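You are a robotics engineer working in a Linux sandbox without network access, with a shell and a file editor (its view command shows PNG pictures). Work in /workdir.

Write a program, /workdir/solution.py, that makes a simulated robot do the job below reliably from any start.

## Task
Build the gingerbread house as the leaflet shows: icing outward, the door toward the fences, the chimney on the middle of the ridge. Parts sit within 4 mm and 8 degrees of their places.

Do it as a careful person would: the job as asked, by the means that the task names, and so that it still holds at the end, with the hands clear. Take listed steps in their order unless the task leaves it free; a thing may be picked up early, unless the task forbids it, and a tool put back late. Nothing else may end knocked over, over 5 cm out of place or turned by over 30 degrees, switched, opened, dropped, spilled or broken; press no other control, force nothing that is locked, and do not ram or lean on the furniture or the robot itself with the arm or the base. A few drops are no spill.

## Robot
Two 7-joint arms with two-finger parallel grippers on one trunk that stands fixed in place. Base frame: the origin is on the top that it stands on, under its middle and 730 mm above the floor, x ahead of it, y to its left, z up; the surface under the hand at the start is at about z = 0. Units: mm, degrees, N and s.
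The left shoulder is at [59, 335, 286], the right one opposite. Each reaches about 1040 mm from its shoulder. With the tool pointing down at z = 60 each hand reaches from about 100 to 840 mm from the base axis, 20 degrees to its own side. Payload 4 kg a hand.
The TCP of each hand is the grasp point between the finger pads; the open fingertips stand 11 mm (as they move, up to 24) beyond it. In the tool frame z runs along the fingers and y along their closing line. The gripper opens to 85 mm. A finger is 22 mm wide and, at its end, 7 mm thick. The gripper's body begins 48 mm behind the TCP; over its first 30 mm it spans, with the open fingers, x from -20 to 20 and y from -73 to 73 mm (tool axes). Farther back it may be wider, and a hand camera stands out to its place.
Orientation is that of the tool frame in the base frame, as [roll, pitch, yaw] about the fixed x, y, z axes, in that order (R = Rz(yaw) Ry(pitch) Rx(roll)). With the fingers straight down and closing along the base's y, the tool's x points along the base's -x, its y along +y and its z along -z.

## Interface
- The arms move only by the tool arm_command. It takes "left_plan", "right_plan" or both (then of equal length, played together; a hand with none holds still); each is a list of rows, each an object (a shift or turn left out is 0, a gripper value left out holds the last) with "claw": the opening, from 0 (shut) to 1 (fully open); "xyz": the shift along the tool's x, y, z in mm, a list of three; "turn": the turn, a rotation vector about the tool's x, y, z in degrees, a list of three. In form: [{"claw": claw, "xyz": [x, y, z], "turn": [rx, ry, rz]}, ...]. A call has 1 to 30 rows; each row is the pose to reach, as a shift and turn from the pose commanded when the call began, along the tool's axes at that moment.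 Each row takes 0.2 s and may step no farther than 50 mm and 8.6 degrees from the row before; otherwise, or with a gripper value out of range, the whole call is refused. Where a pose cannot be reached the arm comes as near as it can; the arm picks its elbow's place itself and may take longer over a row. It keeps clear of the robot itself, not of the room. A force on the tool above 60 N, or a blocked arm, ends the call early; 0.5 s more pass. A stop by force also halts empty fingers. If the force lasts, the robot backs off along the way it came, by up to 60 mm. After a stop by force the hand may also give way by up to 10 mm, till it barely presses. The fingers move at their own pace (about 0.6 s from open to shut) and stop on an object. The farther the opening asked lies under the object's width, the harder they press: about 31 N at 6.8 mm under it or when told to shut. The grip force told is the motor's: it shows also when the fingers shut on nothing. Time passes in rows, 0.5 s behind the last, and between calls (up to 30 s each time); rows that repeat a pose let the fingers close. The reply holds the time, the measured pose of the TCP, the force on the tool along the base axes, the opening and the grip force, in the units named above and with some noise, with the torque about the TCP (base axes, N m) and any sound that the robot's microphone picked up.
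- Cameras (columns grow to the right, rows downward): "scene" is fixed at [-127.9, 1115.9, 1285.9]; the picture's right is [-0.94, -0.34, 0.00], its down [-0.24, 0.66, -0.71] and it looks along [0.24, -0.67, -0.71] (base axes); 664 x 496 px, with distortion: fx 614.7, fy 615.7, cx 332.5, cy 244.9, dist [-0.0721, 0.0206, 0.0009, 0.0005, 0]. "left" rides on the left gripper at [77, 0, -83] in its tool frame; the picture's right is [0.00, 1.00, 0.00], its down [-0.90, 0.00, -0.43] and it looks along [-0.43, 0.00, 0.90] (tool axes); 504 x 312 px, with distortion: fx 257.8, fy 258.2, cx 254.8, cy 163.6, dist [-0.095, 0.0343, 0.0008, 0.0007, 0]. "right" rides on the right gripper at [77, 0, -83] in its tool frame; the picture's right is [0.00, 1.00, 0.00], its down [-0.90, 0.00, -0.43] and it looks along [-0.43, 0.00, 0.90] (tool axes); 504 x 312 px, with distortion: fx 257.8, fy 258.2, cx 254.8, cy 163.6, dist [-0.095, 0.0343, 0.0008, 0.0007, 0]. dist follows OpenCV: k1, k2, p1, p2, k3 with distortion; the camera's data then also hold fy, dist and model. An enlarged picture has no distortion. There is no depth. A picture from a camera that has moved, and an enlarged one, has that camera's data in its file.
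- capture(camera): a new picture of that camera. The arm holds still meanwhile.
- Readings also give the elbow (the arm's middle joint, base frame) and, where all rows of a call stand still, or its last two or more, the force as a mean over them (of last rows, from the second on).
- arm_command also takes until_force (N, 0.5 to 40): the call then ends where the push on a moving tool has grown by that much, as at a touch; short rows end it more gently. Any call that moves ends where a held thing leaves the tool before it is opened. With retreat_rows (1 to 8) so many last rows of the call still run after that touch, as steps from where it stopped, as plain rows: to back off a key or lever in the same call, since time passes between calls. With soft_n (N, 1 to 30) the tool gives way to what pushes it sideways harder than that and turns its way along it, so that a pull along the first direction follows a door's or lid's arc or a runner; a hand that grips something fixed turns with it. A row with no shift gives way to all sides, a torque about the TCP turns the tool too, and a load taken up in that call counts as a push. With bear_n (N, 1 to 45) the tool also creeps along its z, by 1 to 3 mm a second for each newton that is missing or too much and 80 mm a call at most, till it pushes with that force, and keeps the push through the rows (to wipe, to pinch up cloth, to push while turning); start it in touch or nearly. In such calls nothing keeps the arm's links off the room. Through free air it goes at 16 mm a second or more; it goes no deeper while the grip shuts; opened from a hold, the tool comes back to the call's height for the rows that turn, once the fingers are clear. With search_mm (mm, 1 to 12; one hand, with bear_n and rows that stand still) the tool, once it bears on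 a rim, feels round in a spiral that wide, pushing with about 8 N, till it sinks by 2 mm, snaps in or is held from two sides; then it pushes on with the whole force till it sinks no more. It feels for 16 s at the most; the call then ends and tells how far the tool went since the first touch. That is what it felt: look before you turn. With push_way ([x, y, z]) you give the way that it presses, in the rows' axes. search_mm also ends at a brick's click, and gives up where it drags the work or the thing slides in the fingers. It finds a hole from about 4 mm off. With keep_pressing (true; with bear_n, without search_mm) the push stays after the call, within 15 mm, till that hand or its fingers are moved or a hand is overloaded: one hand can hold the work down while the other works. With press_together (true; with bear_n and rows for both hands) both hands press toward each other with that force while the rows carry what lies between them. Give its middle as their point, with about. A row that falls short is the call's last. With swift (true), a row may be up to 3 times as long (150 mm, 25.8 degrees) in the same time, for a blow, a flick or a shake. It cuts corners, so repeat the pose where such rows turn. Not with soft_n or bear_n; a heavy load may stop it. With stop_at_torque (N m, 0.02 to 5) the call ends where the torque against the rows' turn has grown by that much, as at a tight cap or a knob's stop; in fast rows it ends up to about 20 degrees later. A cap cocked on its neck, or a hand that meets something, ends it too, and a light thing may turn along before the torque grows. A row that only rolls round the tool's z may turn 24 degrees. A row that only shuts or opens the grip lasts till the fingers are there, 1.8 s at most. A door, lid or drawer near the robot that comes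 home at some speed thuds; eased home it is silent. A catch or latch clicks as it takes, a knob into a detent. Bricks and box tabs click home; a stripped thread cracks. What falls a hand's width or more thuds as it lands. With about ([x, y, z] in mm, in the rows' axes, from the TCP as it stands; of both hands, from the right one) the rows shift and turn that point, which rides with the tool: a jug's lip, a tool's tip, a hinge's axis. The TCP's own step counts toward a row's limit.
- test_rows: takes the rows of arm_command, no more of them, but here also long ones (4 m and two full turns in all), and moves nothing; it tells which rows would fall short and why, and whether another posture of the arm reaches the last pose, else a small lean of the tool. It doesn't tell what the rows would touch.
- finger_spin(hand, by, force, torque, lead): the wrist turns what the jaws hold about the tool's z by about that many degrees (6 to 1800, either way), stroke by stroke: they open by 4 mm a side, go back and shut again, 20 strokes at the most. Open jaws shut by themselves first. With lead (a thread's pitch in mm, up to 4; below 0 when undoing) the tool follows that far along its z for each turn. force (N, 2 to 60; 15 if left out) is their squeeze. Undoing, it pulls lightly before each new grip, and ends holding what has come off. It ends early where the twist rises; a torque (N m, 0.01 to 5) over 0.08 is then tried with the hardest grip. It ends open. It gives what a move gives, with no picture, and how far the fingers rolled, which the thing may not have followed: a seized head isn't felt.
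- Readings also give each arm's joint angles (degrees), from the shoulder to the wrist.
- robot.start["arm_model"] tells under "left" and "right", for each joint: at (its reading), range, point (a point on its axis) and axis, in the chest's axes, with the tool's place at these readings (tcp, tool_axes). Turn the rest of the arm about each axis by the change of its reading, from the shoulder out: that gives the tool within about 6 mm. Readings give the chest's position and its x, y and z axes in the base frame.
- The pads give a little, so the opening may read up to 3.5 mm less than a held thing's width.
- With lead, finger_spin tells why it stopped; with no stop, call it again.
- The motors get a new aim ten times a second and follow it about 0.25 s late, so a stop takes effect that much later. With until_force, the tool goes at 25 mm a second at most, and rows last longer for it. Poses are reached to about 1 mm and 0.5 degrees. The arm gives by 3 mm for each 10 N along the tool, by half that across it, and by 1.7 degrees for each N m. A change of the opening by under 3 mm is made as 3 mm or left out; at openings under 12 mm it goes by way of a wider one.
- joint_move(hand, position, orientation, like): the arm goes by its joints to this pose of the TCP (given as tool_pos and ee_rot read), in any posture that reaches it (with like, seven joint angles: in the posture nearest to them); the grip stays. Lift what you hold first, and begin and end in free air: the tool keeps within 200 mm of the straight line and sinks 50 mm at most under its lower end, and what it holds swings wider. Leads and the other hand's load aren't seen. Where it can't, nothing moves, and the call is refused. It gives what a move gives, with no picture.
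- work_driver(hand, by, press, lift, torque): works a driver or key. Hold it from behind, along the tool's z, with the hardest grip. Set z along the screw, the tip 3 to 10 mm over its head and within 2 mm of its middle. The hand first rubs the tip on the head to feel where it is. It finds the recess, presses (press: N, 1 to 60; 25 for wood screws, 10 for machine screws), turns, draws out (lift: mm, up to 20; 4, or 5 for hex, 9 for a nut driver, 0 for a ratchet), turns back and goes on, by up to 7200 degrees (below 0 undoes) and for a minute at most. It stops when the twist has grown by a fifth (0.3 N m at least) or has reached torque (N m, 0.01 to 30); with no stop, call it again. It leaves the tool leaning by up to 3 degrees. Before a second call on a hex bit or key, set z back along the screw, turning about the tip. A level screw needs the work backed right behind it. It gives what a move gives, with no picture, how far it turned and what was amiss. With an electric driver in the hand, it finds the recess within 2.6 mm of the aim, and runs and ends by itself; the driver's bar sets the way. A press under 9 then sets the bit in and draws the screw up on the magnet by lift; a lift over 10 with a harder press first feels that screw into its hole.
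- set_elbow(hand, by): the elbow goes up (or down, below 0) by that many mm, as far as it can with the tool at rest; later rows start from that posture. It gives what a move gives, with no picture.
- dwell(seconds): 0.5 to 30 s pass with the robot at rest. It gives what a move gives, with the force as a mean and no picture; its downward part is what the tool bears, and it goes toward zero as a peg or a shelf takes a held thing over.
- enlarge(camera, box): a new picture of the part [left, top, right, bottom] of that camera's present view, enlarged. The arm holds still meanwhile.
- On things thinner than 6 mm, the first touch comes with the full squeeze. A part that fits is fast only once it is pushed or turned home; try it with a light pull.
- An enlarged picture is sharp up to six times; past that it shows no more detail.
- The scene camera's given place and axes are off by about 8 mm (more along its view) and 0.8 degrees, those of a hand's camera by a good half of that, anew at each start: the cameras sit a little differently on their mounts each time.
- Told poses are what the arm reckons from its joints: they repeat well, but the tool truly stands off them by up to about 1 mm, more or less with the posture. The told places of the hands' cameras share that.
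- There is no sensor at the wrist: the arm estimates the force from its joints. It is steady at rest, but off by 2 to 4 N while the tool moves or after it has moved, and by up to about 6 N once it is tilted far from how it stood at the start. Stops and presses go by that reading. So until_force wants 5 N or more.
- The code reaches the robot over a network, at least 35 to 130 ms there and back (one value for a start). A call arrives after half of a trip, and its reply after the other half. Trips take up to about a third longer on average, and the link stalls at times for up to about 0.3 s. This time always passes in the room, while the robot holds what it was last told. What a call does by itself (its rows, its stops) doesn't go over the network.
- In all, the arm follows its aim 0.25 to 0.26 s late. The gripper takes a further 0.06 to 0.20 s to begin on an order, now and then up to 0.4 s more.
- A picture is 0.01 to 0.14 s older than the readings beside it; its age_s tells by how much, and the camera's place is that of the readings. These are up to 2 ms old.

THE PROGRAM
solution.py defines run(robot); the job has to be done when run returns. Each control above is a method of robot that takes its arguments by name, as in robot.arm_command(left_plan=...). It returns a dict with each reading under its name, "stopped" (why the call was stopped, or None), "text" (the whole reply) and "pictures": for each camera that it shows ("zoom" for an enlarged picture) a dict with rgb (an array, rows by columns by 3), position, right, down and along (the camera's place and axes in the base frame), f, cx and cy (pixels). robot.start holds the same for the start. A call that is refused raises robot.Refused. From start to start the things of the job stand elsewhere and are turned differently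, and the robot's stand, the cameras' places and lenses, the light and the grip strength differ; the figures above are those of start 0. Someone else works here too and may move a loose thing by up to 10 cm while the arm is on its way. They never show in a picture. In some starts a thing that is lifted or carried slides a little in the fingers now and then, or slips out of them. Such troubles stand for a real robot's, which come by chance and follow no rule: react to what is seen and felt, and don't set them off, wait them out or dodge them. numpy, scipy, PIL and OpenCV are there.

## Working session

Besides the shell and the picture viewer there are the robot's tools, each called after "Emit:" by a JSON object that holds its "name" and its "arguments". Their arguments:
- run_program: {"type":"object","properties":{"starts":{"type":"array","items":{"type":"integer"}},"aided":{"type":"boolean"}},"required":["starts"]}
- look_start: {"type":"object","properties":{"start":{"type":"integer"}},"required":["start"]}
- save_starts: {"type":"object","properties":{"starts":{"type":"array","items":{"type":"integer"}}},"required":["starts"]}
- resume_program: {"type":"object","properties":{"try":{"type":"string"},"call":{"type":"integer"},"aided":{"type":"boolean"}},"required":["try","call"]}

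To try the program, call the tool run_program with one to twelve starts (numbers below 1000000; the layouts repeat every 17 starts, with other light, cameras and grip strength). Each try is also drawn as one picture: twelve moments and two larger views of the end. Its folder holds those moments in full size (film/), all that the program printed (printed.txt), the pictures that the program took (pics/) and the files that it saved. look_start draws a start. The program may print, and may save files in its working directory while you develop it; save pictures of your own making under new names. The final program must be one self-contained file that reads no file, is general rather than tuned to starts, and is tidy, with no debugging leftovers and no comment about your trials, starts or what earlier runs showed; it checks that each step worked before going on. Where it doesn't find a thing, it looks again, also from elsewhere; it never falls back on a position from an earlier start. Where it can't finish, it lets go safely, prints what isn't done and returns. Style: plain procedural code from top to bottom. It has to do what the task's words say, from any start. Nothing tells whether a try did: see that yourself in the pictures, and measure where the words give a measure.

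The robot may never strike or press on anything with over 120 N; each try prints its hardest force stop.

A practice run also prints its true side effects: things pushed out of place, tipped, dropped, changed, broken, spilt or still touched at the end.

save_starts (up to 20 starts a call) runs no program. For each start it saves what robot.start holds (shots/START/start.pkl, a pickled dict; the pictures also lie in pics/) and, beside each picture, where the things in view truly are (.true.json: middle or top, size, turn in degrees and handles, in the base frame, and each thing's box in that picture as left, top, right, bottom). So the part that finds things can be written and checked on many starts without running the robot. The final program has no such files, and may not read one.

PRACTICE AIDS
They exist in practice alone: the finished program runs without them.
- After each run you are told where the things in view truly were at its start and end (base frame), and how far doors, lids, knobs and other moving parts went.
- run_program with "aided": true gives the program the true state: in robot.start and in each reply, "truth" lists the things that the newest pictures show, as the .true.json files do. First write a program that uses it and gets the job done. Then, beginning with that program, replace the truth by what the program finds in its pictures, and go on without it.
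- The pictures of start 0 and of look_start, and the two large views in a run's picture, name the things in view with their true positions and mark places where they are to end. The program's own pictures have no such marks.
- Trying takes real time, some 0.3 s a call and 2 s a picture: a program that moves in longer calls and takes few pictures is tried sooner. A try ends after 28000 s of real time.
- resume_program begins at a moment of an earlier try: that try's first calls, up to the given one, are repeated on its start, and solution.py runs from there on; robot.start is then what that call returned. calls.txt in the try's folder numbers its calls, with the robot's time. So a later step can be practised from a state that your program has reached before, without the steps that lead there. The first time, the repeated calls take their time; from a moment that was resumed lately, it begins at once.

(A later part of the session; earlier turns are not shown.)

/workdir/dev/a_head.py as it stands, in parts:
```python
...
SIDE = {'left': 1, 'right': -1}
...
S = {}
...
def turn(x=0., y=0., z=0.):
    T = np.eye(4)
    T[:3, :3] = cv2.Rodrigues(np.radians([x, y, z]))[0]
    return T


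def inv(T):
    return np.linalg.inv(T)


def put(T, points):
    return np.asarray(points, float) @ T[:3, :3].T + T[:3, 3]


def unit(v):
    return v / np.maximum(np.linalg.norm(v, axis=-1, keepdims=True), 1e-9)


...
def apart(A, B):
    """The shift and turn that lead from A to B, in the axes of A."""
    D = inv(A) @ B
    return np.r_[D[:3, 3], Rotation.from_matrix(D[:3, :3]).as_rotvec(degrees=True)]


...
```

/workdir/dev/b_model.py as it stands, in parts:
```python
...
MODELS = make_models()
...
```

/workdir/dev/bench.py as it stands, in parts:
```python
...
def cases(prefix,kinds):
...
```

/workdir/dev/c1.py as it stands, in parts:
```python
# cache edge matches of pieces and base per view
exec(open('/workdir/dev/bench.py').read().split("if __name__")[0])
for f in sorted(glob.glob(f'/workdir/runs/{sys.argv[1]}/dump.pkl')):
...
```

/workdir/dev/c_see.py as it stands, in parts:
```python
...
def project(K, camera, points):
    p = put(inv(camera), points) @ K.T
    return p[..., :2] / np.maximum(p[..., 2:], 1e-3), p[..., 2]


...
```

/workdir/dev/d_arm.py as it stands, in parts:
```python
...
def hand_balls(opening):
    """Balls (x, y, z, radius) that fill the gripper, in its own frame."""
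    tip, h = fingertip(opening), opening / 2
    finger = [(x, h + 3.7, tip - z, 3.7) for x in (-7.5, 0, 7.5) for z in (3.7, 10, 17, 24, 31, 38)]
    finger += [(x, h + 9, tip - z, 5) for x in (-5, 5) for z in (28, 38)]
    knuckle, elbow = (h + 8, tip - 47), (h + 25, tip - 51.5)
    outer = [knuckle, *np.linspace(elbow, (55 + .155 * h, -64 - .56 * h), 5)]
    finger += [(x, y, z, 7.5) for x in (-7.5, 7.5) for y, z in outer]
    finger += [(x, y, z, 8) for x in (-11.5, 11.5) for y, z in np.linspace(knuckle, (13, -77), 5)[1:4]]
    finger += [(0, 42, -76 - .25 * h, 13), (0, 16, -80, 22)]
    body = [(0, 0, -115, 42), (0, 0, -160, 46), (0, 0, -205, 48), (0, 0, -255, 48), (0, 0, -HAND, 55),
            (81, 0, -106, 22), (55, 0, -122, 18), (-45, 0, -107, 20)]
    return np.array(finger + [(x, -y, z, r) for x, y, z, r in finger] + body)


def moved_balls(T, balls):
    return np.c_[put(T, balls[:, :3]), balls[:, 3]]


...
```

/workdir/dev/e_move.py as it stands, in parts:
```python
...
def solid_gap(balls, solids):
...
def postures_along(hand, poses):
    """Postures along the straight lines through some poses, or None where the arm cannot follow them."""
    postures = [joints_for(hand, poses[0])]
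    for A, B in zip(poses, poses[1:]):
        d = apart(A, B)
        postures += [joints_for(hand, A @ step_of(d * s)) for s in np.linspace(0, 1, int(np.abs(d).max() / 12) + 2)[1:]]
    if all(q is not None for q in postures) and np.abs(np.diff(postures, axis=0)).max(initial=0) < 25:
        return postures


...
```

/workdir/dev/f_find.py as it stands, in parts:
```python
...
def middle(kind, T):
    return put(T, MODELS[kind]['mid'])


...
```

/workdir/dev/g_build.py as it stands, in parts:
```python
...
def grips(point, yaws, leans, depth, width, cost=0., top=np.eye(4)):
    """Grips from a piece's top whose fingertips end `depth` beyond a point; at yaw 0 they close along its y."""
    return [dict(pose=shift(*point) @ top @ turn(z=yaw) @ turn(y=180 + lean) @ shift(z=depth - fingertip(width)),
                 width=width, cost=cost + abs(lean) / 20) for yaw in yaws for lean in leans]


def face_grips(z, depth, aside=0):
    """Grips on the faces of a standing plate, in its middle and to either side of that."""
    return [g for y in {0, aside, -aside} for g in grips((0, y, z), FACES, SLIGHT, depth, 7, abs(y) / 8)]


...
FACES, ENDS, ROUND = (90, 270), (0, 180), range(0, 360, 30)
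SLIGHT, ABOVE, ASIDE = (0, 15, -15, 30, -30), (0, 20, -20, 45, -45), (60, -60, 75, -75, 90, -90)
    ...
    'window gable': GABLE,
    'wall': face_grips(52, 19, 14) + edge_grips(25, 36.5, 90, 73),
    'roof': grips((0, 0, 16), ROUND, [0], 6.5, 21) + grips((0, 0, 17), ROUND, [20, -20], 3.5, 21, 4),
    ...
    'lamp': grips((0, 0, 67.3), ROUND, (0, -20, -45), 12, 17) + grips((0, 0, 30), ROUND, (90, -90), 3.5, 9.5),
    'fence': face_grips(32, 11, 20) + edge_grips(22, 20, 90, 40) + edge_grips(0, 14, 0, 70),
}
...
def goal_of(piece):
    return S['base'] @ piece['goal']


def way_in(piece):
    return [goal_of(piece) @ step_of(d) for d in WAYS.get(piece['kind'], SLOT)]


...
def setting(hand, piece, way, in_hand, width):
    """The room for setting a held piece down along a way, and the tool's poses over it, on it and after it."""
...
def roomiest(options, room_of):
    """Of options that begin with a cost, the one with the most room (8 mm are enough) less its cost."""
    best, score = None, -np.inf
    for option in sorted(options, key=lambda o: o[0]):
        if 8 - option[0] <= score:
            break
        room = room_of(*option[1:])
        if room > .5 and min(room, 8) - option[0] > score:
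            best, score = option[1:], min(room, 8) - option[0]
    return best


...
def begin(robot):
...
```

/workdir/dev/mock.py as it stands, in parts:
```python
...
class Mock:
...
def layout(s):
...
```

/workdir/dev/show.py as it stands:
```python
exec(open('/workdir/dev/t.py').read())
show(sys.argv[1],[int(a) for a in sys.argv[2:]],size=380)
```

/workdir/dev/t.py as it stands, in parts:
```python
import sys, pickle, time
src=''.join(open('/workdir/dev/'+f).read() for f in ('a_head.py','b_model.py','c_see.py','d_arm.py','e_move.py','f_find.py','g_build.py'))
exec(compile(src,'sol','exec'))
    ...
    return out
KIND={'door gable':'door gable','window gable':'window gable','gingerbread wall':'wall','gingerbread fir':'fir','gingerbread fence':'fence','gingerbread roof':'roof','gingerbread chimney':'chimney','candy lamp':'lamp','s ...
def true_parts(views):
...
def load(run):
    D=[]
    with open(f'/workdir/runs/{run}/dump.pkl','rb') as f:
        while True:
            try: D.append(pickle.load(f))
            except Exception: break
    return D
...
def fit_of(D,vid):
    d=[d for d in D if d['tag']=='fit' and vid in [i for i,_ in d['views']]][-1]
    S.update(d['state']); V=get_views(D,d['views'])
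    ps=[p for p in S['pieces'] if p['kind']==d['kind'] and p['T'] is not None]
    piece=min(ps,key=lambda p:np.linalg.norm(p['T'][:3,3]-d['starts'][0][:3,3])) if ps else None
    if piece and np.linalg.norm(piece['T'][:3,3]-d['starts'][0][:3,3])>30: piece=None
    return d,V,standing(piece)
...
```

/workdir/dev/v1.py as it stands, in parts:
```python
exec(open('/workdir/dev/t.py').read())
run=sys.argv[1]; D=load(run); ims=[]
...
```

View /tmp/m.png

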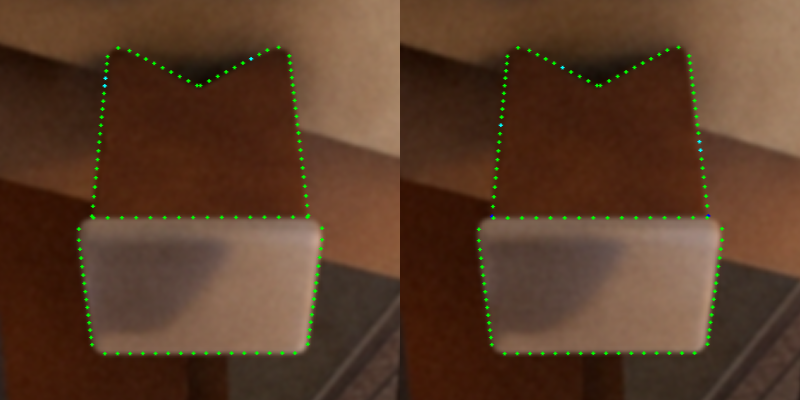

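```bash
cd /workdir/dev && cat > tr.py <<'E'
# changes of true positions of placed pieces over time
exec(open('/workdir/dev/t.py').read())
for run in sys.argv[1:]:
    D=load(run); last={}; name=''; out=[]
    B=[t['centre'] for d in D if d['tag']=='view' for t in d['truth'] if t['name']=='slotted base'][0]
    for d in D:
        if d['tag']=='piece': name=d['name']; done={p['kind'] for p in d['state']['pieces'] if p['done']}-{p['kind'] for p in d['state']['pieces'] if not p['done']}
        if d['tag']=='view' and name:
            for t in d['truth']:
                k=KIND.get(t['name'])
                if k in done and k in('roof','chimney','door gable'):
                    key=(k,t['centre'][1]>B[1] if k=='roof' else 0); c=tuple(int(x) for x in np.array(t['centre'])-B)[:2]
                    if key in last and last[key]!=c: out.append('%s[%.0f v%d] %s %s>%s'%(name,d['t'],d['id'],k[:4],last[key],c))
                    last[key]=c
    print(run,'; '.join(out).replace(', ',','))
E
python3 tr.py 018_start40 018_start41 018_start38 018_start44 018_start36; grep -A14 '== left fence' ../runs/018_start40/log.txt | cut -c1-200
```

```text
018_start40 right roof[465 v114] door (-17,1)>(-16,1); right roof[470 v116] door (-16,1)>(-17,1); lamp[649 v166] chim (36,-1)>(35,-1); left fence[717 v188] chim (35,-1)>(35,0); right fence[764 v202] door (-17,1)>(-16,1); right fence[764 v202] roof (36,45)>(37,45); right fence[764 v202] roof (34,-43)>(36,-43); right fence[764 v202] chim (35,0)>(37,1); right fence[769 v204] door (-16,1)>(-15,1); right fence[769 v204] roof (36,-43)>(37,-43)
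018_start41 right fence[788 v208] door (-17,0)>(-15,1); right fence[788 v208] roof (35,44)>(36,45); right fence[788 v208] roof (35,-44)>(37,-43); right fence[788 v208] chim (35,0)>(37,1)
018_start38 left fir[567 v140] chim (35,-2)>(35,-1); right fence[804 v206] door (-17,0)>(-16,0); right fence[804 v206] roof (36,44)>(37,44); right fence[804 v206] roof (35,-44)>(36,-44); right fence[804 v206] chim (35,-1)>(36,0)
018_start44 right fir[756 v186] door (-16,0)>(-17,0); lamp[798 v196] roof (36,-44)>(35,-44); lamp[808 v205] roof (36,44)>(35,44); left fence[866 v212] chim (36,0)>(35,0); right fence[932 v236] door (-17,0)>(-16,0); right fence[932 v236] roof (35,44)>(36,44); right fence[932 v236] roof (35,-44)>(36,-44); right fence[932 v236] chim (35,0)>(36,0); right fence[937 v238] roof (36,-44)>(37,-44)
018_start36 right fence[812 v208] roof (34,-44)>(35,-44); right fence[812 v208] chim (36,0)>(37,0)
 663 == left fence call 431 real 943
 676   confirm True v[178, 179] sure 0.82 moved [ 3.   2.2  1.9  0.4 -1.7 -0.5] true [357, 180, 32] yaw -90 tilt 0 err [1.1 0.  0. ]
 676   grip left w 7 lean 15 yaw -90
 692   still True v180 [-0.1  0.  -0.   0.   0.3  0. ] true [357, 180, 32] yaw -90 tilt 0 err [ 1.1 -0.   0. ]
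 696   still True v181 [-0.3 -0.1 -0.  -0.1  0.4  0.2] true [357, 180, 32] yaw -90 tilt 0 err [ 1.  -0.1 -0. ]
 697   squeeze True 6.2 6.6 2.5
 710     held v[182, 183] sure 0.83 moved [-0.6  0.3 -0.9  0.   0.4 -0.4] | goal [-1.1 -0.3 53.1 -0.2  0.5 -0.3] true [244, 25, 93] yaw -91 tilt 0 err [-0.3 -0.8 -0.9]
 714     held v[184, 185] sure 0.85 moved [-0.6 -0.3  0.  -0.3  0.2  0.2] | goal [-0.7 -0.1 17.8 -0.3  0.3  0.4] true [244, 25, 58] yaw -90 tilt 0 err [ 0.  -0.5 -1.3]
 714   lined True [-0.7 -0.1 -0.2 -0.3  0.3  0.4]
 716     held v[186, 187] sure 0.88 moved [-0.   0.4 -0.1  0.7 -0.  -0. ] | goal [-0.8  0.1  9.5  0.3  0.2  0.3] true [244, 25, 50] yaw -90 tilt 1 err [-0.2 -0.5 -1.5]
 717     held v[188, 189] sure 0.91 moved [-0.4 -0.1 -0.1 -0.1  0.2 -0.1] | goal [-1.   0.2  0.1  0.2  0.4  0.3] true [244, 25, 40] yaw -90 tilt 1 err [-0.2 -0.4 -0.9]
 717   sink left fence True [-1.   0.2  0.1  0.2  0.4  0.3] 2.1
 723   sits left fence True [0.5 1.3] v[190, 191] sure 0.87 moved [ 0.1 -0.5 -0.2 -0.5  0.8 -0. ] true [245, 25, 40] yaw -90 tilt 0 err [-0.9 -0.7 -1.1]
 723 == right fence call 469 real 1066
 734   confirm True v[192, 193] sure 0.86 moved [ 1.  -0.7  1.2 -0.5 -0.5  0.4] true [357, -240, 32] yaw -90 tilt 0 err [-0.9  0.  -1.5]
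```

```bash
cd /workdir/dev && for s in 35 36 37 38 39 40 41 42 43 44 47; do echo -n "$s "; awk '/== left fence/{f=1} f&&/grip/{printf "%s %s %s %s %s | ", $3,$6,$7,$8,$9}' ../runs/018_start$s/log.txt; echo; done; cat > v2.py <<'E'
exec(open('/workdir/dev/t.py').read())
run=sys.argv[1]; D=load(run); ims=[]
for vid in map(int,sys.argv[2:]):
    d,V,sol=fit_of(D,vid); hand=next(iter(S['held'])); p=S['held'][hand]; T=S['aim'][hand]
    b=moved_balls(T,hand_balls(7)); g=solid_gap(b,sol)
    for i in np.argsort(g)[:5]: print(vid,hand,i,hand_balls(7)[i],'at',put(inv(S['base']),b[i,:3]),'gap %.1f'%g[i])
    print(apart(S['base'],T))
    for v in V:
        im=v['image'][...,::-1].copy()
        if v['hand']!=hand:
            px,dep=project(v['K'],v['camera'],b[:,:3])
            for (u,w),z,r in zip(px,dep,b[:,3]):
                if z>30: cv2.circle(im,(int(u),int(w)),int(r*v['K'][0,0]/z),(0,255,0),1)
        ims.append(cv2.resize(im,(int(im.shape[1]*450/im.shape[0]),450)))
cv2.imwrite('/tmp/m.png',np.hstack(ims))
E
python3 v2.py 018_start40 202
```

```text
35 left lean 15 yaw 90 | left lean 15 yaw 90 | 
36 left lean 15 yaw -90 | right lean 0 yaw 90 | 
37 left lean 15 yaw -90 | left lean 15 yaw 91 | 
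38 left lean 15 yaw -90 | right lean 0 yaw -90 | 
39 right lean 15 yaw -90 | left lean 15 yaw 90 | 
40 left lean 15 yaw -90 | right lean 0 yaw 90 | 
41 left lean 15 yaw -88 | right lean 0 yaw 90 | 
42 left lean 15 yaw -90 | left lean 15 yaw 90 | 
43 left lean 15 yaw -91 | left lean 15 yaw 90 | 
44 left lean 15 yaw -90 | right lean 0 yaw 90 | 
47 left lean 15 yaw 90 | left lean 15 yaw 90 | 
202 right 32 [  7.5   48.78 -56.36   7.5 ] at [-37.67 -46.46  87.18] gap 0.7
202 right 33 [  7.5   55.54 -65.96   7.5 ] at [-30.88 -46.43  96.77] gap 2.8
202 right 31 [  7.5   42.02 -46.76   7.5 ] at [-44.45 -46.5   77.6 ] gap 6.6
202 right 12 [ 7.5   7.2  20.25  3.7 ] at [-79.45 -46.72  10.69] gap 7.0
202 right 6 [ 0.    7.2  20.25  3.7 ] at [-79.45 -54.22  10.71] gap 7.0
[-86.6  -54.14  30.98 127.29 127.2   -0.4 ]
```

View /tmp/m.png

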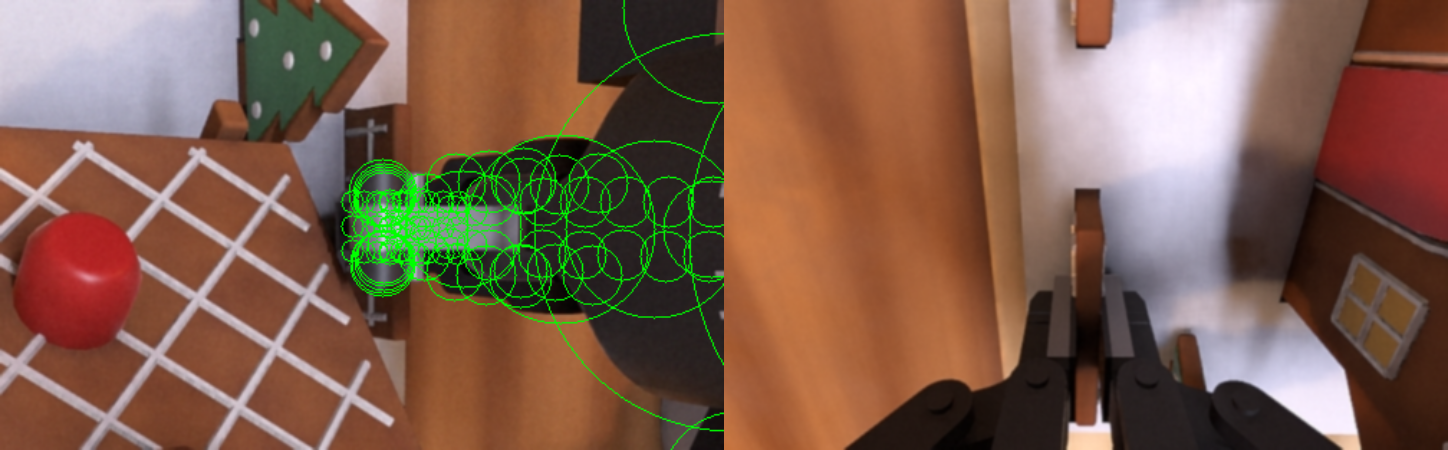

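```bash
cd /workdir/dev && python3 - <<'E'
def sub(f,a,b):
    s=open(f).read(); assert s.count(a)==1,(f,a,s.count(a)); open(f,'w').write(s.replace(a,b))
sub('d_arm.py',"(55 + .155 * h, -64 - .56 * h), 5)]","(55 + .155 * h, -64 - .56 * h), 9)]")
sub('e_move.py',"int(np.abs(d).max() / 12) + 2","int(np.abs(d).max() / 6) + 2")
E
cat > f1.py <<'E'
exec(open('/workdir/dev/mock.py').read().split("if __name__")[0])
for s in (1,5):
  r=Mock(s); begin(r); layout(s)
  for p in S['pieces'][:10]: p['T']=goal_of(p)
  for p in S['pieces'][10:]:
    for hand in SIDE:
      print(s,p['name'],hand)
      for y in (-24,-20,-12,0,12,20,24):
        row=[]
        for lean in (-45,-30,-22,-15,-8,0,8,15,22,30,45):
            best=-99
            for yaw in FACES:
                g=grips((0,y,32),[yaw],[lean*(1 if yaw==90 else -1)],11,7)[0]
                best=max(best,setting(hand,p,way_in(p),inv(g['pose']),7)[0])
            row.append(best)
        print('  y %3d'%y,' '.join('%5.1f'%x if x>-50 else '    .' for x in row))
    p['T']=goal_of(p)
  if s==1: g=grips((0,0,32),[90],[30],11,7)[0]; print('tool axis for + lean',g['pose'][:3,2])
E
python3 f1.py
```

```text
1 left fence left
  y -24  -7.0  -7.0  -7.0  -7.0  -7.0 -10.4 -10.3  -7.9 -10.7     .     .
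  y -20  -7.0  -7.0  -7.0  -7.0  -9.1 -10.1  -7.1  -9.8  -9.8     .     .
  y -12  -7.0  -7.0  -8.6 -10.0  -8.4  -9.0  -9.8  -7.4  -3.6     .     .
  y   0  -7.4 -12.2  -8.8 -12.5 -11.6  -6.8  -1.5   3.2   2.3     .     .
  y  12 -13.3 -13.1 -11.4  -6.7  -1.7   4.1   2.1  -2.9  -8.0     .     .
  y  20 -12.2 -10.8  -6.8  -0.7   4.0   0.8  -4.7  -8.5 -10.8     .     .
  y  24 -13.9  -7.5  -5.5   1.0   2.7  -2.6  -8.2 -10.8     .     .     .
1 left fence right
  y -24     .     .  -7.0  -7.0  -7.0 -10.4 -10.3  -7.9 -10.7  -9.9  -2.8
  y -20     .     .  -7.0  -7.0  -9.1 -10.1  -7.1  -9.8  -9.8  -6.4  -5.7
  y -12     .     .  -8.6 -10.0  -8.4  -9.0  -9.8  -7.4  -3.6   1.2 -10.3
  y   0     .     .  -8.8 -12.5 -11.6  -6.8  -1.5   3.2   2.3  -3.5 -10.8
  y  12     .     . -11.4  -6.7  -1.7   4.1   2.1  -2.9  -8.0 -10.8 -10.8
  y  20     .     .  -6.8  -0.7   4.0   0.8  -4.7  -8.5 -10.8  -9.3 -10.3
  y  24     .     .  -5.5   1.0   2.7  -2.6  -8.2 -10.8  -8.5  -8.9  -8.5
1 right fence left
  y -24     .  -8.9  -8.5 -10.8  -8.2  -2.6   2.7   1.0  -5.5     .     .
  y -20     .  -9.3 -10.8  -8.5  -4.7   0.8   4.0  -0.7  -6.8     .     .
  y -12     . -10.8  -8.0  -2.9   2.1   5.4   0.9  -4.8  -7.0     .     .
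  y   0     .  -3.5   2.3   5.3   4.5   0.9  -4.5  -7.0  -7.0     .     .
  y  12     .   4.2   4.7   2.7   0.3  -4.0  -7.0  -7.0  -7.0     .     .
  y  20     .   3.8   2.1   0.2  -2.4  -6.5  -7.0  -7.0  -7.0     .     .
  y  24     .   2.4   1.1  -1.1  -4.3  -7.0  -7.0  -7.0  -7.0     .     .
1 right fence right
  y -24     .     .     .     .  -8.2  -2.6   2.7   1.0  -5.5  -7.0  -7.0
  y -20     .     .     .     .  -4.7   0.8   4.0  -0.7  -6.8  -7.0  -7.0
  y -12     .     .     .     .   2.1   5.4   0.9  -4.8  -7.0  -7.0  -7.0
  y   0     .     .     .  -0.8   4.5   0.9  -4.5  -7.0  -7.0  -7.0  -7.0
  y  12     .     .     .   2.0   0.3  -4.0  -7.0  -7.0  -7.0  -7.0  -7.0
  y  20     .     .     .   0.2  -2.4  -6.5  -7.0  -7.0  -7.0  -7.0  -7.0
  y  24     .     .     .  -1.1  -4.3  -7.0  -7.0  -7.0  -7.0  -7.0  -7.0
tool axis for + lean [-0.   -0.5  -0.87]
5 left fence left
  y -24  -7.0  -7.0  -7.0  -7.0  -7.0 -10.4 -10.3  -7.9     .     .     .
  y -20  -7.0  -7.0  -7.0  -7.0  -9.1 -10.1  -7.1  -9.8     .     .     .
  y -12  -7.0  -7.0  -8.6 -10.0  -8.4  -9.0  -9.8  -7.4     .     .     .
  y   0  -7.4 -12.2  -8.8 -12.5 -11.6  -6.8  -1.5  -2.0     .     .     .
  y  12 -13.3 -13.1 -11.4  -6.7  -1.7   4.1   2.1  -2.9     .     .     .
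  y  20 -12.2 -10.8  -6.8  -0.7   4.0   0.8  -4.7  -8.5     .     .     .
  y  24 -13.9  -7.5  -5.5   1.0   2.7  -2.6  -8.2     .     .     .     .
5 left fence right
  y -24     .     .     .  -7.0  -7.0 -10.4 -10.3  -7.9 -10.7  -9.9  -3.0
  y -20     .     .     .  -7.0  -9.1 -10.1  -7.1  -9.8  -9.8  -6.4  -5.7
  y -12     .     .     . -10.0  -8.4  -9.0  -9.8  -7.4  -3.6   1.2 -10.3
  y   0     .     .     . -12.5 -11.6  -6.8  -1.5   3.2   2.3  -3.5 -10.8
  y  12     .     .     .  -6.7  -1.7   4.1   2.1  -2.9  -8.0 -10.8 -10.8
  y  20     .     .     .  -0.7   4.0   0.8  -4.7  -8.5 -10.8  -9.3 -10.3
  y  24     .     .     .   1.0   2.7  -2.6  -8.2 -10.8  -8.5  -8.9  -8.5
5 right fence left
  y -24     .  -8.9  -8.5 -10.8  -8.2  -2.6   2.7   1.0  -5.5     .     .
  y -20     .  -9.3 -10.8  -8.5  -4.7   0.8   4.0  -0.7  -6.8     .     .
  y -12     . -10.8  -8.0  -2.9   2.1   5.4   0.9  -4.8  -7.0     .     .
  y   0     .  -3.5   2.3   5.3   4.5   0.9  -4.5  -7.0  -7.0     .     .
  y  12     .   4.2   4.7   2.7   0.3  -4.0  -7.0  -7.0  -7.0     .     .
  y  20     .   3.8   2.1   0.2  -2.4  -6.5  -7.0  -7.0  -7.0     .     .
  y  24     .   2.4   1.1  -1.1  -4.3  -7.0  -7.0  -7.0  -7.0     .     .
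5 right fence right
  y -24     .     .     .     .     .  -2.6   2.7   1.0  -5.5  -7.0  -7.0
  y -20     .     .     .     .     .   0.8   4.0  -0.7  -6.8  -7.0  -7.0
  y -12     .     .     .     .     .   5.4   0.9  -4.8  -7.0  -7.0  -7.0
  y   0     .     .     .     .  -1.3   0.9  -4.5  -7.0  -7.0  -7.0  -7.0
  y  12     .     .     .     .   0.3  -4.0  -7.0  -7.0  -7.0  -7.0  -7.0
  y  20     .     .     .     .  -2.4  -6.5  -7.0  -7.0  -7.0  -7.0  -7.0
  y  24     .     .     .     .  -4.3  -7.0  -7.0  -7.0  -7.0  -7.0  -7.0
```

```bash
cd /workdir/dev && python3 - <<'E'
def sub(f,a,b):
    s=open(f).read(); assert s.count(a)==1,(f,a,s.count(a)); open(f,'w').write(s.replace(a,b))
sub('g_build.py','''def face_grips(z, depth, aside=0):
    """Grips on the faces of a standing plate, in its middle and to either side of that."""
    return [g for y in {0, aside, -aside} for g in grips((0, y, z), FACES, SLIGHT, depth, 7, abs(y) / 8)]''','''def face_grips(z, depth, asides=(0,)):
    """Grips on the faces of a standing plate, so far to the side of its middle."""
    return [g for y in asides for g in grips((0, y, z), FACES, (*SLIGHT, 8, -8), depth, 7, abs(y) / 8)]''')
sub('g_build.py',"face_grips(52, 19, 14)","face_grips(52, 19, (0, 14, -14))")
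sub('g_build.py',"face_grips(32, 11, 20)","face_grips(32, 11, (0, 7, -7, 12, -12, 20, -20))")
sub('g_build.py','''        room = room_of(*option[1:])
        if room > .5 and min(room, 8) - option[0] > score:
            best, score = option[1:], min(room, 8) - option[0]''','''        room = room_of(*option[1:])
        worth = np.interp(room, [.5, 4, 8], [-8, 4, 8]) - option[0]
        if room > .5 and worth > score:
            best, score = option[1:], worth''')
sub('g_build.py',"the one with the most room (8 mm are enough) less its cost","the one whose room is worth most (8 mm are enough) less its cost")
E
grep -A22 '== chimney' ../runs/018_start42/log.txt | cut -c1-200; grep -e 'likely chim' -e 'stock chim' ../runs/018_start42/log.txt | head -2;  grep -A40 '== chimney' ../runs/018_start39/log.txt | sed -n '8,36p' | cut -c1-210
```

```text
 470 == chimney call 285 real 611
 476   confirm False v[122] sure 0.36 moved [-3.7  6.1  1.2  5.7  2.5  0.5] true [224, 150, 36] yaw -95 tilt 0 err [ 5.5 -1.  -1.2]
 487   likely chimney ['1.28 [517 -24  36]', '0.90 [230 149  37]', '0.47 [517 128  35]', '0.18 [517 118  35]']
 502   likely chimney ['0.55 [  81 -268   18]', '0.40 [ 368 -229   36]', '0.39 [ 364 -243   38]', '0.19 [526 -17  34]']
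 507   confirm False v[135] sure 0.32 moved [-11.9   0.6   4.9   0.6  10.2   2.1] true [224, 150, 36] yaw -95 tilt 0 err [ 292.9 -174.4   -0.4]
 513   confirm False v[136] sure 0.29 moved [-3.3  5.4  0.9  2.5  0.5 -5. ] true [224, 150, 36] yaw -95 tilt 0 err [ 6.3 -1.   0.7]
 519   confirm False v[137] sure 0.03 moved [ 0.   0.   0.1  0.1 -0.1 -0.5] true [224, 150, 36] yaw -95 tilt 0 err [-142.7 -417.6  -18.1]
 531   likely chimney ['0.79 [229 149  36]', '0.53 [189 158  19]', '0.17 [ 89 158  35]', '0.15 [531  84  36]']
 539   confirm True v[144, 145] sure 0.95 moved [-1.3  0.9  1.6 -0.   0.4  0.3] true [224, 150, 36] yaw -95 tilt 0 err [ 0.5 -0.9 -0.4]
 539   grip right w 28.5 lean 0 yaw 85
 550   still True v146 [-0.   0.  -0.1  0.1  0.   0. ] true [224, 150, 36] yaw -95 tilt 0 err [ 0.5 -0.9 -0.4]
 554   still True v147 [-0.1  0.  -0.1  0.2  0.1 -0.3] true [224, 150, 36] yaw -95 tilt 0 err [ 0.5 -0.8 -0.6]
 558   squeeze True 25.6 27.7 6.1
 566     held v[148, 149] sure 0.72 moved [-0.4  0.6 -0.8  0.2  0.4 -0. ] | goal [-0.4  0.6 30.1  0.3  0.5  0.1] true [367, -30, 200] yaw -90 tilt 1 err [ 0.2  0.4 -0.2]
 569     held v[150, 151] sure 0.69 moved [-0.   0.4  0.1  0.   0.2 -0.4] | goal [ 0.1  0.2  7.5 -0.2  0.2 -0.3] true [367, -30, 178] yaw -90 tilt 0 err [ 0.7  0.2 -0.8]
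 569   lined True [ 0.1  0.2  0.5 -0.2  0.2 -0.3]
 571     held v[152, 153] sure 0.66 moved [-0.2 -0.3  0.1 -0.2  0.1 -0.1] | goal [-0.6  0.1  0.1 -0.4  0.3 -0.4] true [367, -30, 170] yaw -90 tilt 0 err [-0.   0.2 -0.2]
 571   sink chimney True [-0.6  0.1 -0.4 -0.4  0.3 -0.4] 5.9
 576   sits chimney True [0.8 0.7] v[154, 155] sure 0.80 moved [-0.2 -0.3 -0.7  0.2  0.4  0.6] true [367, -30, 170] yaw -90 tilt 0 err [-0.1 -0.2 -0.9]
 576 == left fir call 358 real 736
 585   confirm True v[156, 157] sure 0.81 moved [-0.5 -0.3  0.2 -0.2  0.8  0.7] true [357, 290, 53] yaw -90 tilt 0 err [ 0.2 -1.2 -0.5]
 585   grip left w 7 lean 0 yaw -89
 589   still True v158 [-0.  -0.  -0.  -0.1  0.1  0.3] true [357, 290, 53] yaw -90 tilt 0 err [ 0.2 -1.2 -0.5]
  81   likely chimney ['0.66 [229 149  35]', '0.63 [528 177  34]', '0.46 [ 412 -273   16]', '0.30 [ 287 -295   17]']
  81 stock chimney [229.5 149.   34.8] [ 1.2 -0.6 29.5]
 529     held v[124, 125] sure 0.87 moved [-1.1 -0.2 -2.   1.4 -0.4 -4.7] | goal [ 40.7 -35.1 110.9  14.4 -92.1  25.4] true [298, 16, 257] yaw 115 tilt 92 err [-1.4 -0.7 -0.5]
 534     held v[126, 127] sure 0.96 moved [-0.   0.2 -0.6  0.2  0.   2.2] | goal [ 41.  -34.7 110.9  12.7 -92.5  27.3] true [298, 16, 257] yaw 115 tilt 92 err [-1.8 -1.1 -0.5]
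 541   squeeze True 26.2 27.9 7.4
 546     held v[128, 129] sure 0.82 moved [ 0.1 -0.6  0.2 -0.2 -0.6 -0.4] | goal [ 41.2 -35.3 111.1  13.  -93.   26.9] true [298, 15, 257] yaw 115 tilt 93 err [-1.9  0.5 -0.5]
 560     held v[130, 131] sure 0.87 moved [-0.5  0.   0.8  0.6 -0.2 -0.9] | goal [-0.7 -0.5 31.6  0.3 -0.4 -0.8] true [316, -31, 202] yaw 89 tilt 1 err [-0.7  0.6 -0.4]
 562   #318 arm_command ['stopped in row 6 (left hand): the force on the tool changed by as much as was asked; the commanded pose now li']
 564     held v[132, 133] sure 0.73 moved [ -0.7   0.6 -14.6  -1.   -0.3  -0.4] | goal [-0.8 -0.4  2.2 -1.1 -0.3 -0.3] true [317, -30, 173] yaw 91 tilt 0 err [-1.8  0.2 -0.8]
 564   lined False [-0.8 -0.4 -4.8 -1.1 -0.3 -0.3]
 566   HITCH it does not go in
 568     held v[134, 135] sure 0.72 moved [-0.  -0.8 -0.2 -0.7 -0.4 -0.3] | goal [ 0.3 -1.  30.3 -0.8 -0.5 -0.4] true [318, -30, 201] yaw 91 tilt 1 err [-1.8 -0.5 -0.7]
 571     held v[136, 137] sure 0.72 moved [-0.1  0.8 -0.3  0.6  0.2 -0. ] | goal [-0.2  1.2  6.3  0.7  0.  -0.1] true [318, -29, 177] yaw 91 tilt 2 err [-2.   0.1 -0.7]
 573     held v[138, 139] sure 0.70 moved [-0.1 -0.1  0.3 -0.   0.  -0. ] | goal [ 0.6 -0.1  7.3 -0.1  0.  -0.2] true [318, -30, 178] yaw 91 tilt 1 err [-1.3  0.1 -0.7]
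 573   lined True [ 0.6 -0.1  0.3 -0.1  0.  -0.2]
 575     held v[140, 141] sure 0.74 moved [ 0.4 -0.1 -0.   0.1 -0.4  0.1] | goal [ 0.2 -0.2  0.4  0.1 -0.4 -0. ] true [318, -30, 171] yaw 91 tilt 1 err [-1.8 -0.  -0.6]
 575   sink chimney True [ 0.2 -0.2 -0.1  0.1 -0.4 -0. ] 3.2
 580   sits chimney True [1.4 0.9] v[142, 143] sure 0.84 moved [ 0.7  0.4 -1.  -0.3  1.1  0.4] true [318, -30, 170] yaw 90 tilt 0 err [-0.7  0.6 -0.6]
 580 == left fir call 340 real 768
 593   confirm True v[144, 145] sure 0.62 moved [-0.1  0.1  0.5 -0.   0.5 -0. ] true [307, 290, 53] yaw -90 tilt 0 err [-0.8  0.7 -0.6]
 593   grip left w 7 lean 15 yaw 90
 606   still True v146 [ 0.   0.1  0.1 -0.   0.  -0.2] true [307, 290, 53] yaw -90 tilt 0 err [-0.7  0.7 -0.6]
 611   still True v147 [-0.1  0.   0.   0.1  0.1  0.1] true [307, 290, 53] yaw -90 tilt 0 err [-0.7  0.7 -0.5]
 612   squeeze True 6.2 6.8 4.0
 622     held v[148, 149] sure 0.80 moved [-0.1 -1.2 -0.2 -0.1 -0.6  0. ] | goal [ 0.6 -1.2 65.6  0.  -0.7  0.2] true [232, 67, 127] yaw -90 tilt 0 err [-1.  -0.2 -0.6]
 626     held v[150, 151] sure 0.76 moved [ 0.1  0.3 -0.3  0.1  0.1  0.3] | goal [ 0.   0.4 17.6  0.2  0.1  0.5] true [232, 68, 79] yaw -90 tilt 0 err [-1.   0.3 -0.5]
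 626   lined True [ 0.   0.4 -0.4  0.2  0.1  0.5]
 628     held v[152, 153] sure 0.74 moved [ 0.5 -0.1  0.6 -0.3 -0.2  0.1] | goal [ 0.2  0.3 10.  -0.2 -0.   0.6] true [232, 69, 71] yaw -90 tilt 0 err [-1.  -0.5 -0.2]
 631     held v[154, 155] sure 0.71 moved [ 0.3 -0.1 -0.2  0.2 -0.2  0.1] | goal [ 0.5 -0.  -0.3  0.1 -0.3  0.7] true [232, 68, 61] yaw -90 tilt 0 err [-0.8 -0.  -0.4]
 631   sink left fir True [ 0.5 -0.  -0.3  0.1 -0.3  0.7] 4.4
 636   sits left fir True [1.2 1.5] v[156, 157] sure 0.80 moved [-0.2 -0.4 -0.8 -0.1 -0.4  0.6] true [232, 68, 61] yaw -90 tilt 0 err [-1.2 -0.4 -1.2]
```

```bash
cd /workdir/runs && python3 - <<'E'
import glob,re
for f in sorted(glob.glob('01[2-8]_start*/log.txt')):
    name=''; ev=[]; sq=0
    for l in open(f):
        p=l.split()
        if len(p)>2 and p[1]=='==': name=' '.join(p[2:4]).replace(' call','')
        if 'squeeze' in l: sq=int(p[0]); F=p[-1]
        if 'slipped' in l: ev.append('SLIP %s +%ds F%s'%(name,int(p[0])-sq,F))
        m=re.search(r'held v.*sure (\S+) moved \[(.*?)\]',l)
        if m:
            d=[float(x) for x in m[2].split()]
            if max(map(abs,d[:3]))>4.5 and float(m[1])>.5: ev.append('slide %s +%ds %.0f'%(name,int(p[0])-sq,max(map(abs,d[:3]))))
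    if ev: print(f[:-8],'; '.join(ev))
E
grep -B6 -A6 slipped 018_start41/log.txt | cut -c1-180
```

```text
012_start1 slide right roof +11s 5
012_start10 slide door gable +16s 7; SLIP right wall +3s F24.5; slide right wall +24s 7; slide right wall +27s 7
016_start10 SLIP left roof +4s F5.9
016_start11 slide lamp +24s 23; slide lamp +26s 23; slide lamp +31s 5
016_start12 slide lamp +54s 24; slide lamp +72s 49; slide lamp +100s 38; slide lamp +117s 42; slide lamp +140s 39; slide lamp +144s 26
016_start4 slide lamp +18s 23; slide lamp +21s 23; slide lamp +23s 22; slide lamp +37s 22
016_start8 slide lamp +25s 5; slide lamp +28s 5
017_start17 slide chimney +17s 5
017_start22 SLIP left fence +2s F5.7
017_start24 slide lamp +11s 6
017_start27 SLIP right wall +2s F22.9; slide left fence +16s 21; slide left fence +20s 18; slide left fence +24s 5; slide left fence +33s 16; slide left fence +37s 8; slide left fence +38s 24; slide left fence +47s 15; slide left fence +51s 8; slide left fence +53s 22; slide left fence +62s 14; slide left fence +66s 7; slide left fence +67s 22; slide left fence +76s 14; slide left fence +79s 7; slide left fence +81s 22; slide left fence +100s 15; slide left fence +104s 7; slide left fence +105s 22; slide left fence +113s 14; slide left fence +117s 7; slide left fence +118s 22
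017_start32 SLIP left fence +1s F22.7
017_start33 SLIP left roof +5s F5.5; slide left fence +16s 21; slide left fence +20s 19
018_start39 slide chimney +23s 15
018_start41 SLIP left roof +4s F6.2; slide left fence +13s 5
 369   confirm True v[92, 93] sure 0.90 moved [ 0.4  0.3 -0.1  0.   0.6 -0. ] true [214, 216, 25] yaw 130 tilt 0 err [ 0.4 -1.1 -1.3]
 369   grip right w 21 lean 0 yaw -139
 379   still True v94 [ 0.2  0.1 -0.  -0.1  0.2 -0. ] true [214, 216, 25] yaw 130 tilt 0 err [ 0.2 -1.  -1.3]
 382   still True v95 [ 1.5 -1.6 -1.5 -0.2 -0.3 -0.5] true [214, 216, 25] yaw 130 tilt 0 err [ 0.4  1.1 -2.8]
 384   squeeze True 18 20.0 6.2
 387   #225 joint_move ['stopped (right hand): the held thing left the tool; the commanded pose is now the measured one']
 388   HITCH it slipped out of the fingers
 402   likely roof ['4.05 [234 197  23]', '0.00 [271 193  23]', '0.00 [194 164  24]', '0.00 [267 156  23]']
 413   confirm True v[102, 103] sure 0.86 moved [-0.4  0.6  0.5  0.1 -0.3 -0.1] true [234, 198, 25] yaw 128 tilt 0 err [-0.5 -0.9 -0.9]
 413   grip right w 21 lean 0 yaw -142
 422   still True v104 [ 0.1 -0.  -0.  -0.  -0.1 -0. ] true [234, 198, 25] yaw 128 tilt 0 err [-0.6 -0.9 -0.9]
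 426   still True v105 [ 0.6 -0.6 -0.5  0.  -0.2 -0.1] true [234, 198, 25] yaw 128 tilt 0 err [-0.5 -0.  -1.4]
 428   squeeze True 18 20.0 6.3
```

```bash
cd /workdir/runs && f(){ grep -B$3 -A$4 "$2" 018_start$1/log.txt | cut -c1-190; echo; }; f 44 'sits window gable False' 4 0; f 45 'sits window gable False' 4 0;  f 37 'sits right fir False' 3 5; f 43 'sink right fence False' 3 0 | head -12; cd ../dev; python3 show.py 018_start37 158 160 >/dev/null 2>&1
```

```text
 216   lined True [-0.2 -0.3 -0.2  0.3  0.1 -0.1]
 218     held v[52, 53] sure 0.92 moved [ 1.   0.2  0.1  0.1 -0.5 -0.1] | goal [ 0.8 -0.   9.   0.4 -0.4 -0.1] true [417, -29, 94] yaw 90 tilt 0 err [ 0.2 -0.9 -0.7]
 220     held v[54, 55] sure 0.92 moved [ 0.2 -0.4 -0.  -0.  -0.3  0. ] | goal [ 0.8 -0.2 -0.   0.4 -0.7 -0.1] true [417, -29, 85] yaw 90 tilt 1 err [ 0.4 -0.7 -0.8]
 220   sink window gable True [ 0.8 -0.2 -0.   0.4 -0.7 -0.1] 2.2
 226   sits window gable False [2.4 2.9] v[56, 57] sure 0.91 moved [ 0.   0.2 -0.4 -0.2 -2.2  0. ] true [420, -30, 84] yaw 90 tilt 3 err [-0.2 -0.1 -0.2]

 212   lined True [ 0.5  0.3 -0.8 -0.2 -0.4 -0.2]
 214     held v[50, 51] sure 0.93 moved [ 0.3  0.  -0.3 -0.1 -0.   0. ] | goal [ 0.3 -0.2  9.4 -0.4 -0.4 -0.2] true [367, 20, 94] yaw 90 tilt 1 err [-1.  -0.9 -0.6]
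 216     held v[52, 53] sure 0.93 moved [0.1 0.4 0.1 0.1 0.  0. ] | goal [ 0.1 -0.1  0.1 -0.3 -0.4 -0.2] true [367, 20, 84] yaw 90 tilt 0 err [-0.8 -0.9  0.1]
 216   sink window gable True [ 0.1 -0.1  0.1 -0.3 -0.4 -0.2] 3.6
 222   sits window gable False [2.8 2.3] v[54, 55] sure 0.94 moved [ 0.1  0.6 -0.3  0.5  2.7  0.1] true [364, 20, 84] yaw 90 tilt 3 err [-0.9 -0.9 -0.3]

 649     held v[154, 155] sure 0.70 moved [ 0.6  0.3  0.2  0.2 -0.5  0.1] | goal [ 0.6 -0.4  9.5  0.9 -0.7 -0.1] true [282, -129, 71] yaw -91 tilt 1 err [-1.  -0.4 -0.4]
 651     held v[156, 157] sure 0.69 moved [ 0.4 -0.4 -0.8  0.4 -0.4  0.3] | goal [ 1.  -0.7 -0.6  1.3 -1.1  0.2] true [282, -129, 62] yaw -91 tilt 1 err [-0.9 -1.  -1.4]
 651   sink right fir True [ 1.  -0.7 -0.6  1.3 -1.1  0.2] 2.4
 657   sits right fir False [2.4 2. ] v[158, 159] sure 0.80 moved [ 0.2 -0.4 -1.4 -1.1 -0.3  1.3] true [282, -129, 61] yaw -91 tilt 0 err [-0.9 -0.6 -1.9]
 664   confirm False v[160] sure 0.35 moved [-3.4 -0.9 -1.4 -0.1  2.4  1.1] true [282, -129, 61] yaw -91 tilt 0 err [-0.9 -0.6 -1.9]
 675   likely fir ['5.10 [ 281 -128   53]', '0.34 [206 -12  53]', '0.01 [163  36  53]', '0.01 [116  80  53]']
 681   confirm True v[167, 168] sure 0.73 moved [-1.8 -0.1  5.1  0.1 -0.5 -0. ] true [282, -129, 61] yaw -91 tilt 0 err [-0.7 -1.1 -1.3]
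 681   grip right w 7 lean 0 yaw -91
 700   still True v169 [-0.  -0.   0.  -0.   0.   0.1] true [282, -129, 61] yaw -91 tilt 0 err [-0.7 -1.2 -1.2]

 796   lined True [-0.5 -0.2 -0.4 -0.4  0.2 -0. ]
 797     held v[200, 201] sure 0.77 moved [ 0.  -0.2 -0.  -1.3  0.   0.1] | goal [-0.4  0.2 11.1 -1.6  0.3  0. ] true [245, -86, 51] yaw 89 tilt 2 err [-0.9  2.7  0.6]
 799     held v[202, 203] sure 0.81 moved [-0.1  1.2  3.  -3.2  0.1 -0.1] | goal [-0.5  1.1  3.2 -4.6  0.4 -0. ] true [245, -84, 45] yaw 89 tilt 8 err [-0.9  2.8 -1.3]
 799   sink right fence False [-0.5  1.1  3.2 -4.6  0.4 -0. ] 6.4
--
 802     held v[206, 207] sure 0.85 moved [-0.6  0.3 -0.6 -0.1  0.4  0. ] | goal [ 1.   0.  17.9 -0.1  0.6  0.1] true [247, -86, 58] yaw 89 tilt 1 err [-1.4  2.1  0.5]
 802   lined True [-0.   0.  -0.1 -0.1  0.6  0.1]
 804     held v[208, 209] sure 0.83 moved [ 0.1  0.6  1.9  2.2 -0.  -0.1] | goal [ 0.7  0.3 13.5  2.1  0.5 -0.1] true [247, -87, 54] yaw 89 tilt 1 err [-1.7  2.5 -0. ]
 804   sink right fence False [ 0.7  0.3 13.5  2.1  0.5 -0.1] 6.4
```

View /tmp/m.png

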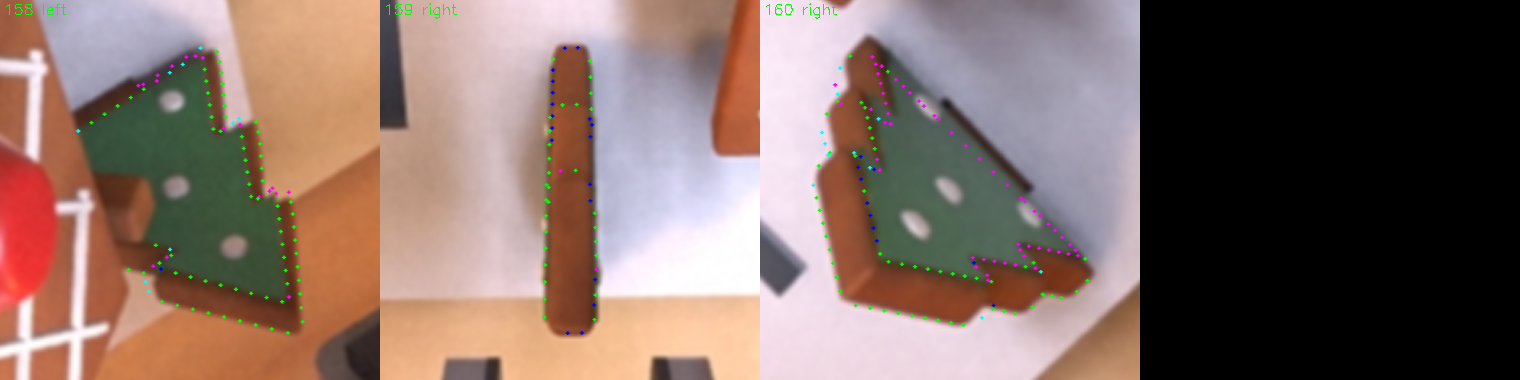

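```bash
cd /workdir/dev && cat > rect.py <<'E'
exec(open('/workdir/dev/bench.py').read().split("if __name__")[0])
Z=7; out={}
box={'fir':(-34,34,-4,88),'fence':(-42,42,-4,48)}
for run,d,V,sol in cases('018_start[34][0-7]',['fir','fence']):
    if d['sure']<.7: continue
    k=d['kind']; y0,y1,z0,z1=box[k]
    for v in V:
        T=d['T']; e=put(inv(T),v['camera'][:3,3])
        if e[0]>0: T=T@turn(z=180); e=put(inv(T),v['camera'][:3,3])
        if -unit(e-[0,0,30])[0]<.72: continue
        yy,zz=np.meshgrid(np.arange(y0,y1,1/Z),np.arange(z1,z0,-1/Z)); P=put(T,np.c_[np.full(yy.size,-3.7),yy.ravel(),zz.ravel()])
        px=project(v['K'],v['camera'],P)[0].reshape(*yy.shape,2).astype(np.float32)
        out.setdefault(k,[]).append(cv2.remap(v['image'],px,None,cv2.INTER_CUBIC))
ims=[]
for k,L in out.items():
    print(k,len(L)); im=np.median(L,0); im=np.clip(im*1.5,0,255).astype(np.uint8)[...,::-1].copy(); y0,y1,z0,z1=box[k]
    E=MODELS[k]['edges']; E=E[(E[:,0]<-2)]
    for e in E:
        p=e[:3]+e[14]*e[9:12]; cv2.circle(im,(int((p[1]-y0)*Z),int((z1-p[2])*Z)),1,(255,255,0),-1)
    for z in range(0,z1,10): cv2.putText(im,str(z),(0,(z1-z)*Z+4),0,.35,(255,255,255)); cv2.line(im,(18,(z1-z)*Z),(28,(z1-z)*Z),(255,255,255))
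    for y in range(-30,31,10): cv2.line(im,((y-y0)*Z,0),((y-y0)*Z,10),(255,255,255))
    ims.append(np.pad(im,((0,92*Z-im.shape[0]),(0,0),(0,0))))
cv2.imwrite('/tmp/m.png',np.hstack(ims))
E
python3 rect.py
```

```text
fir 41
fence 3
```

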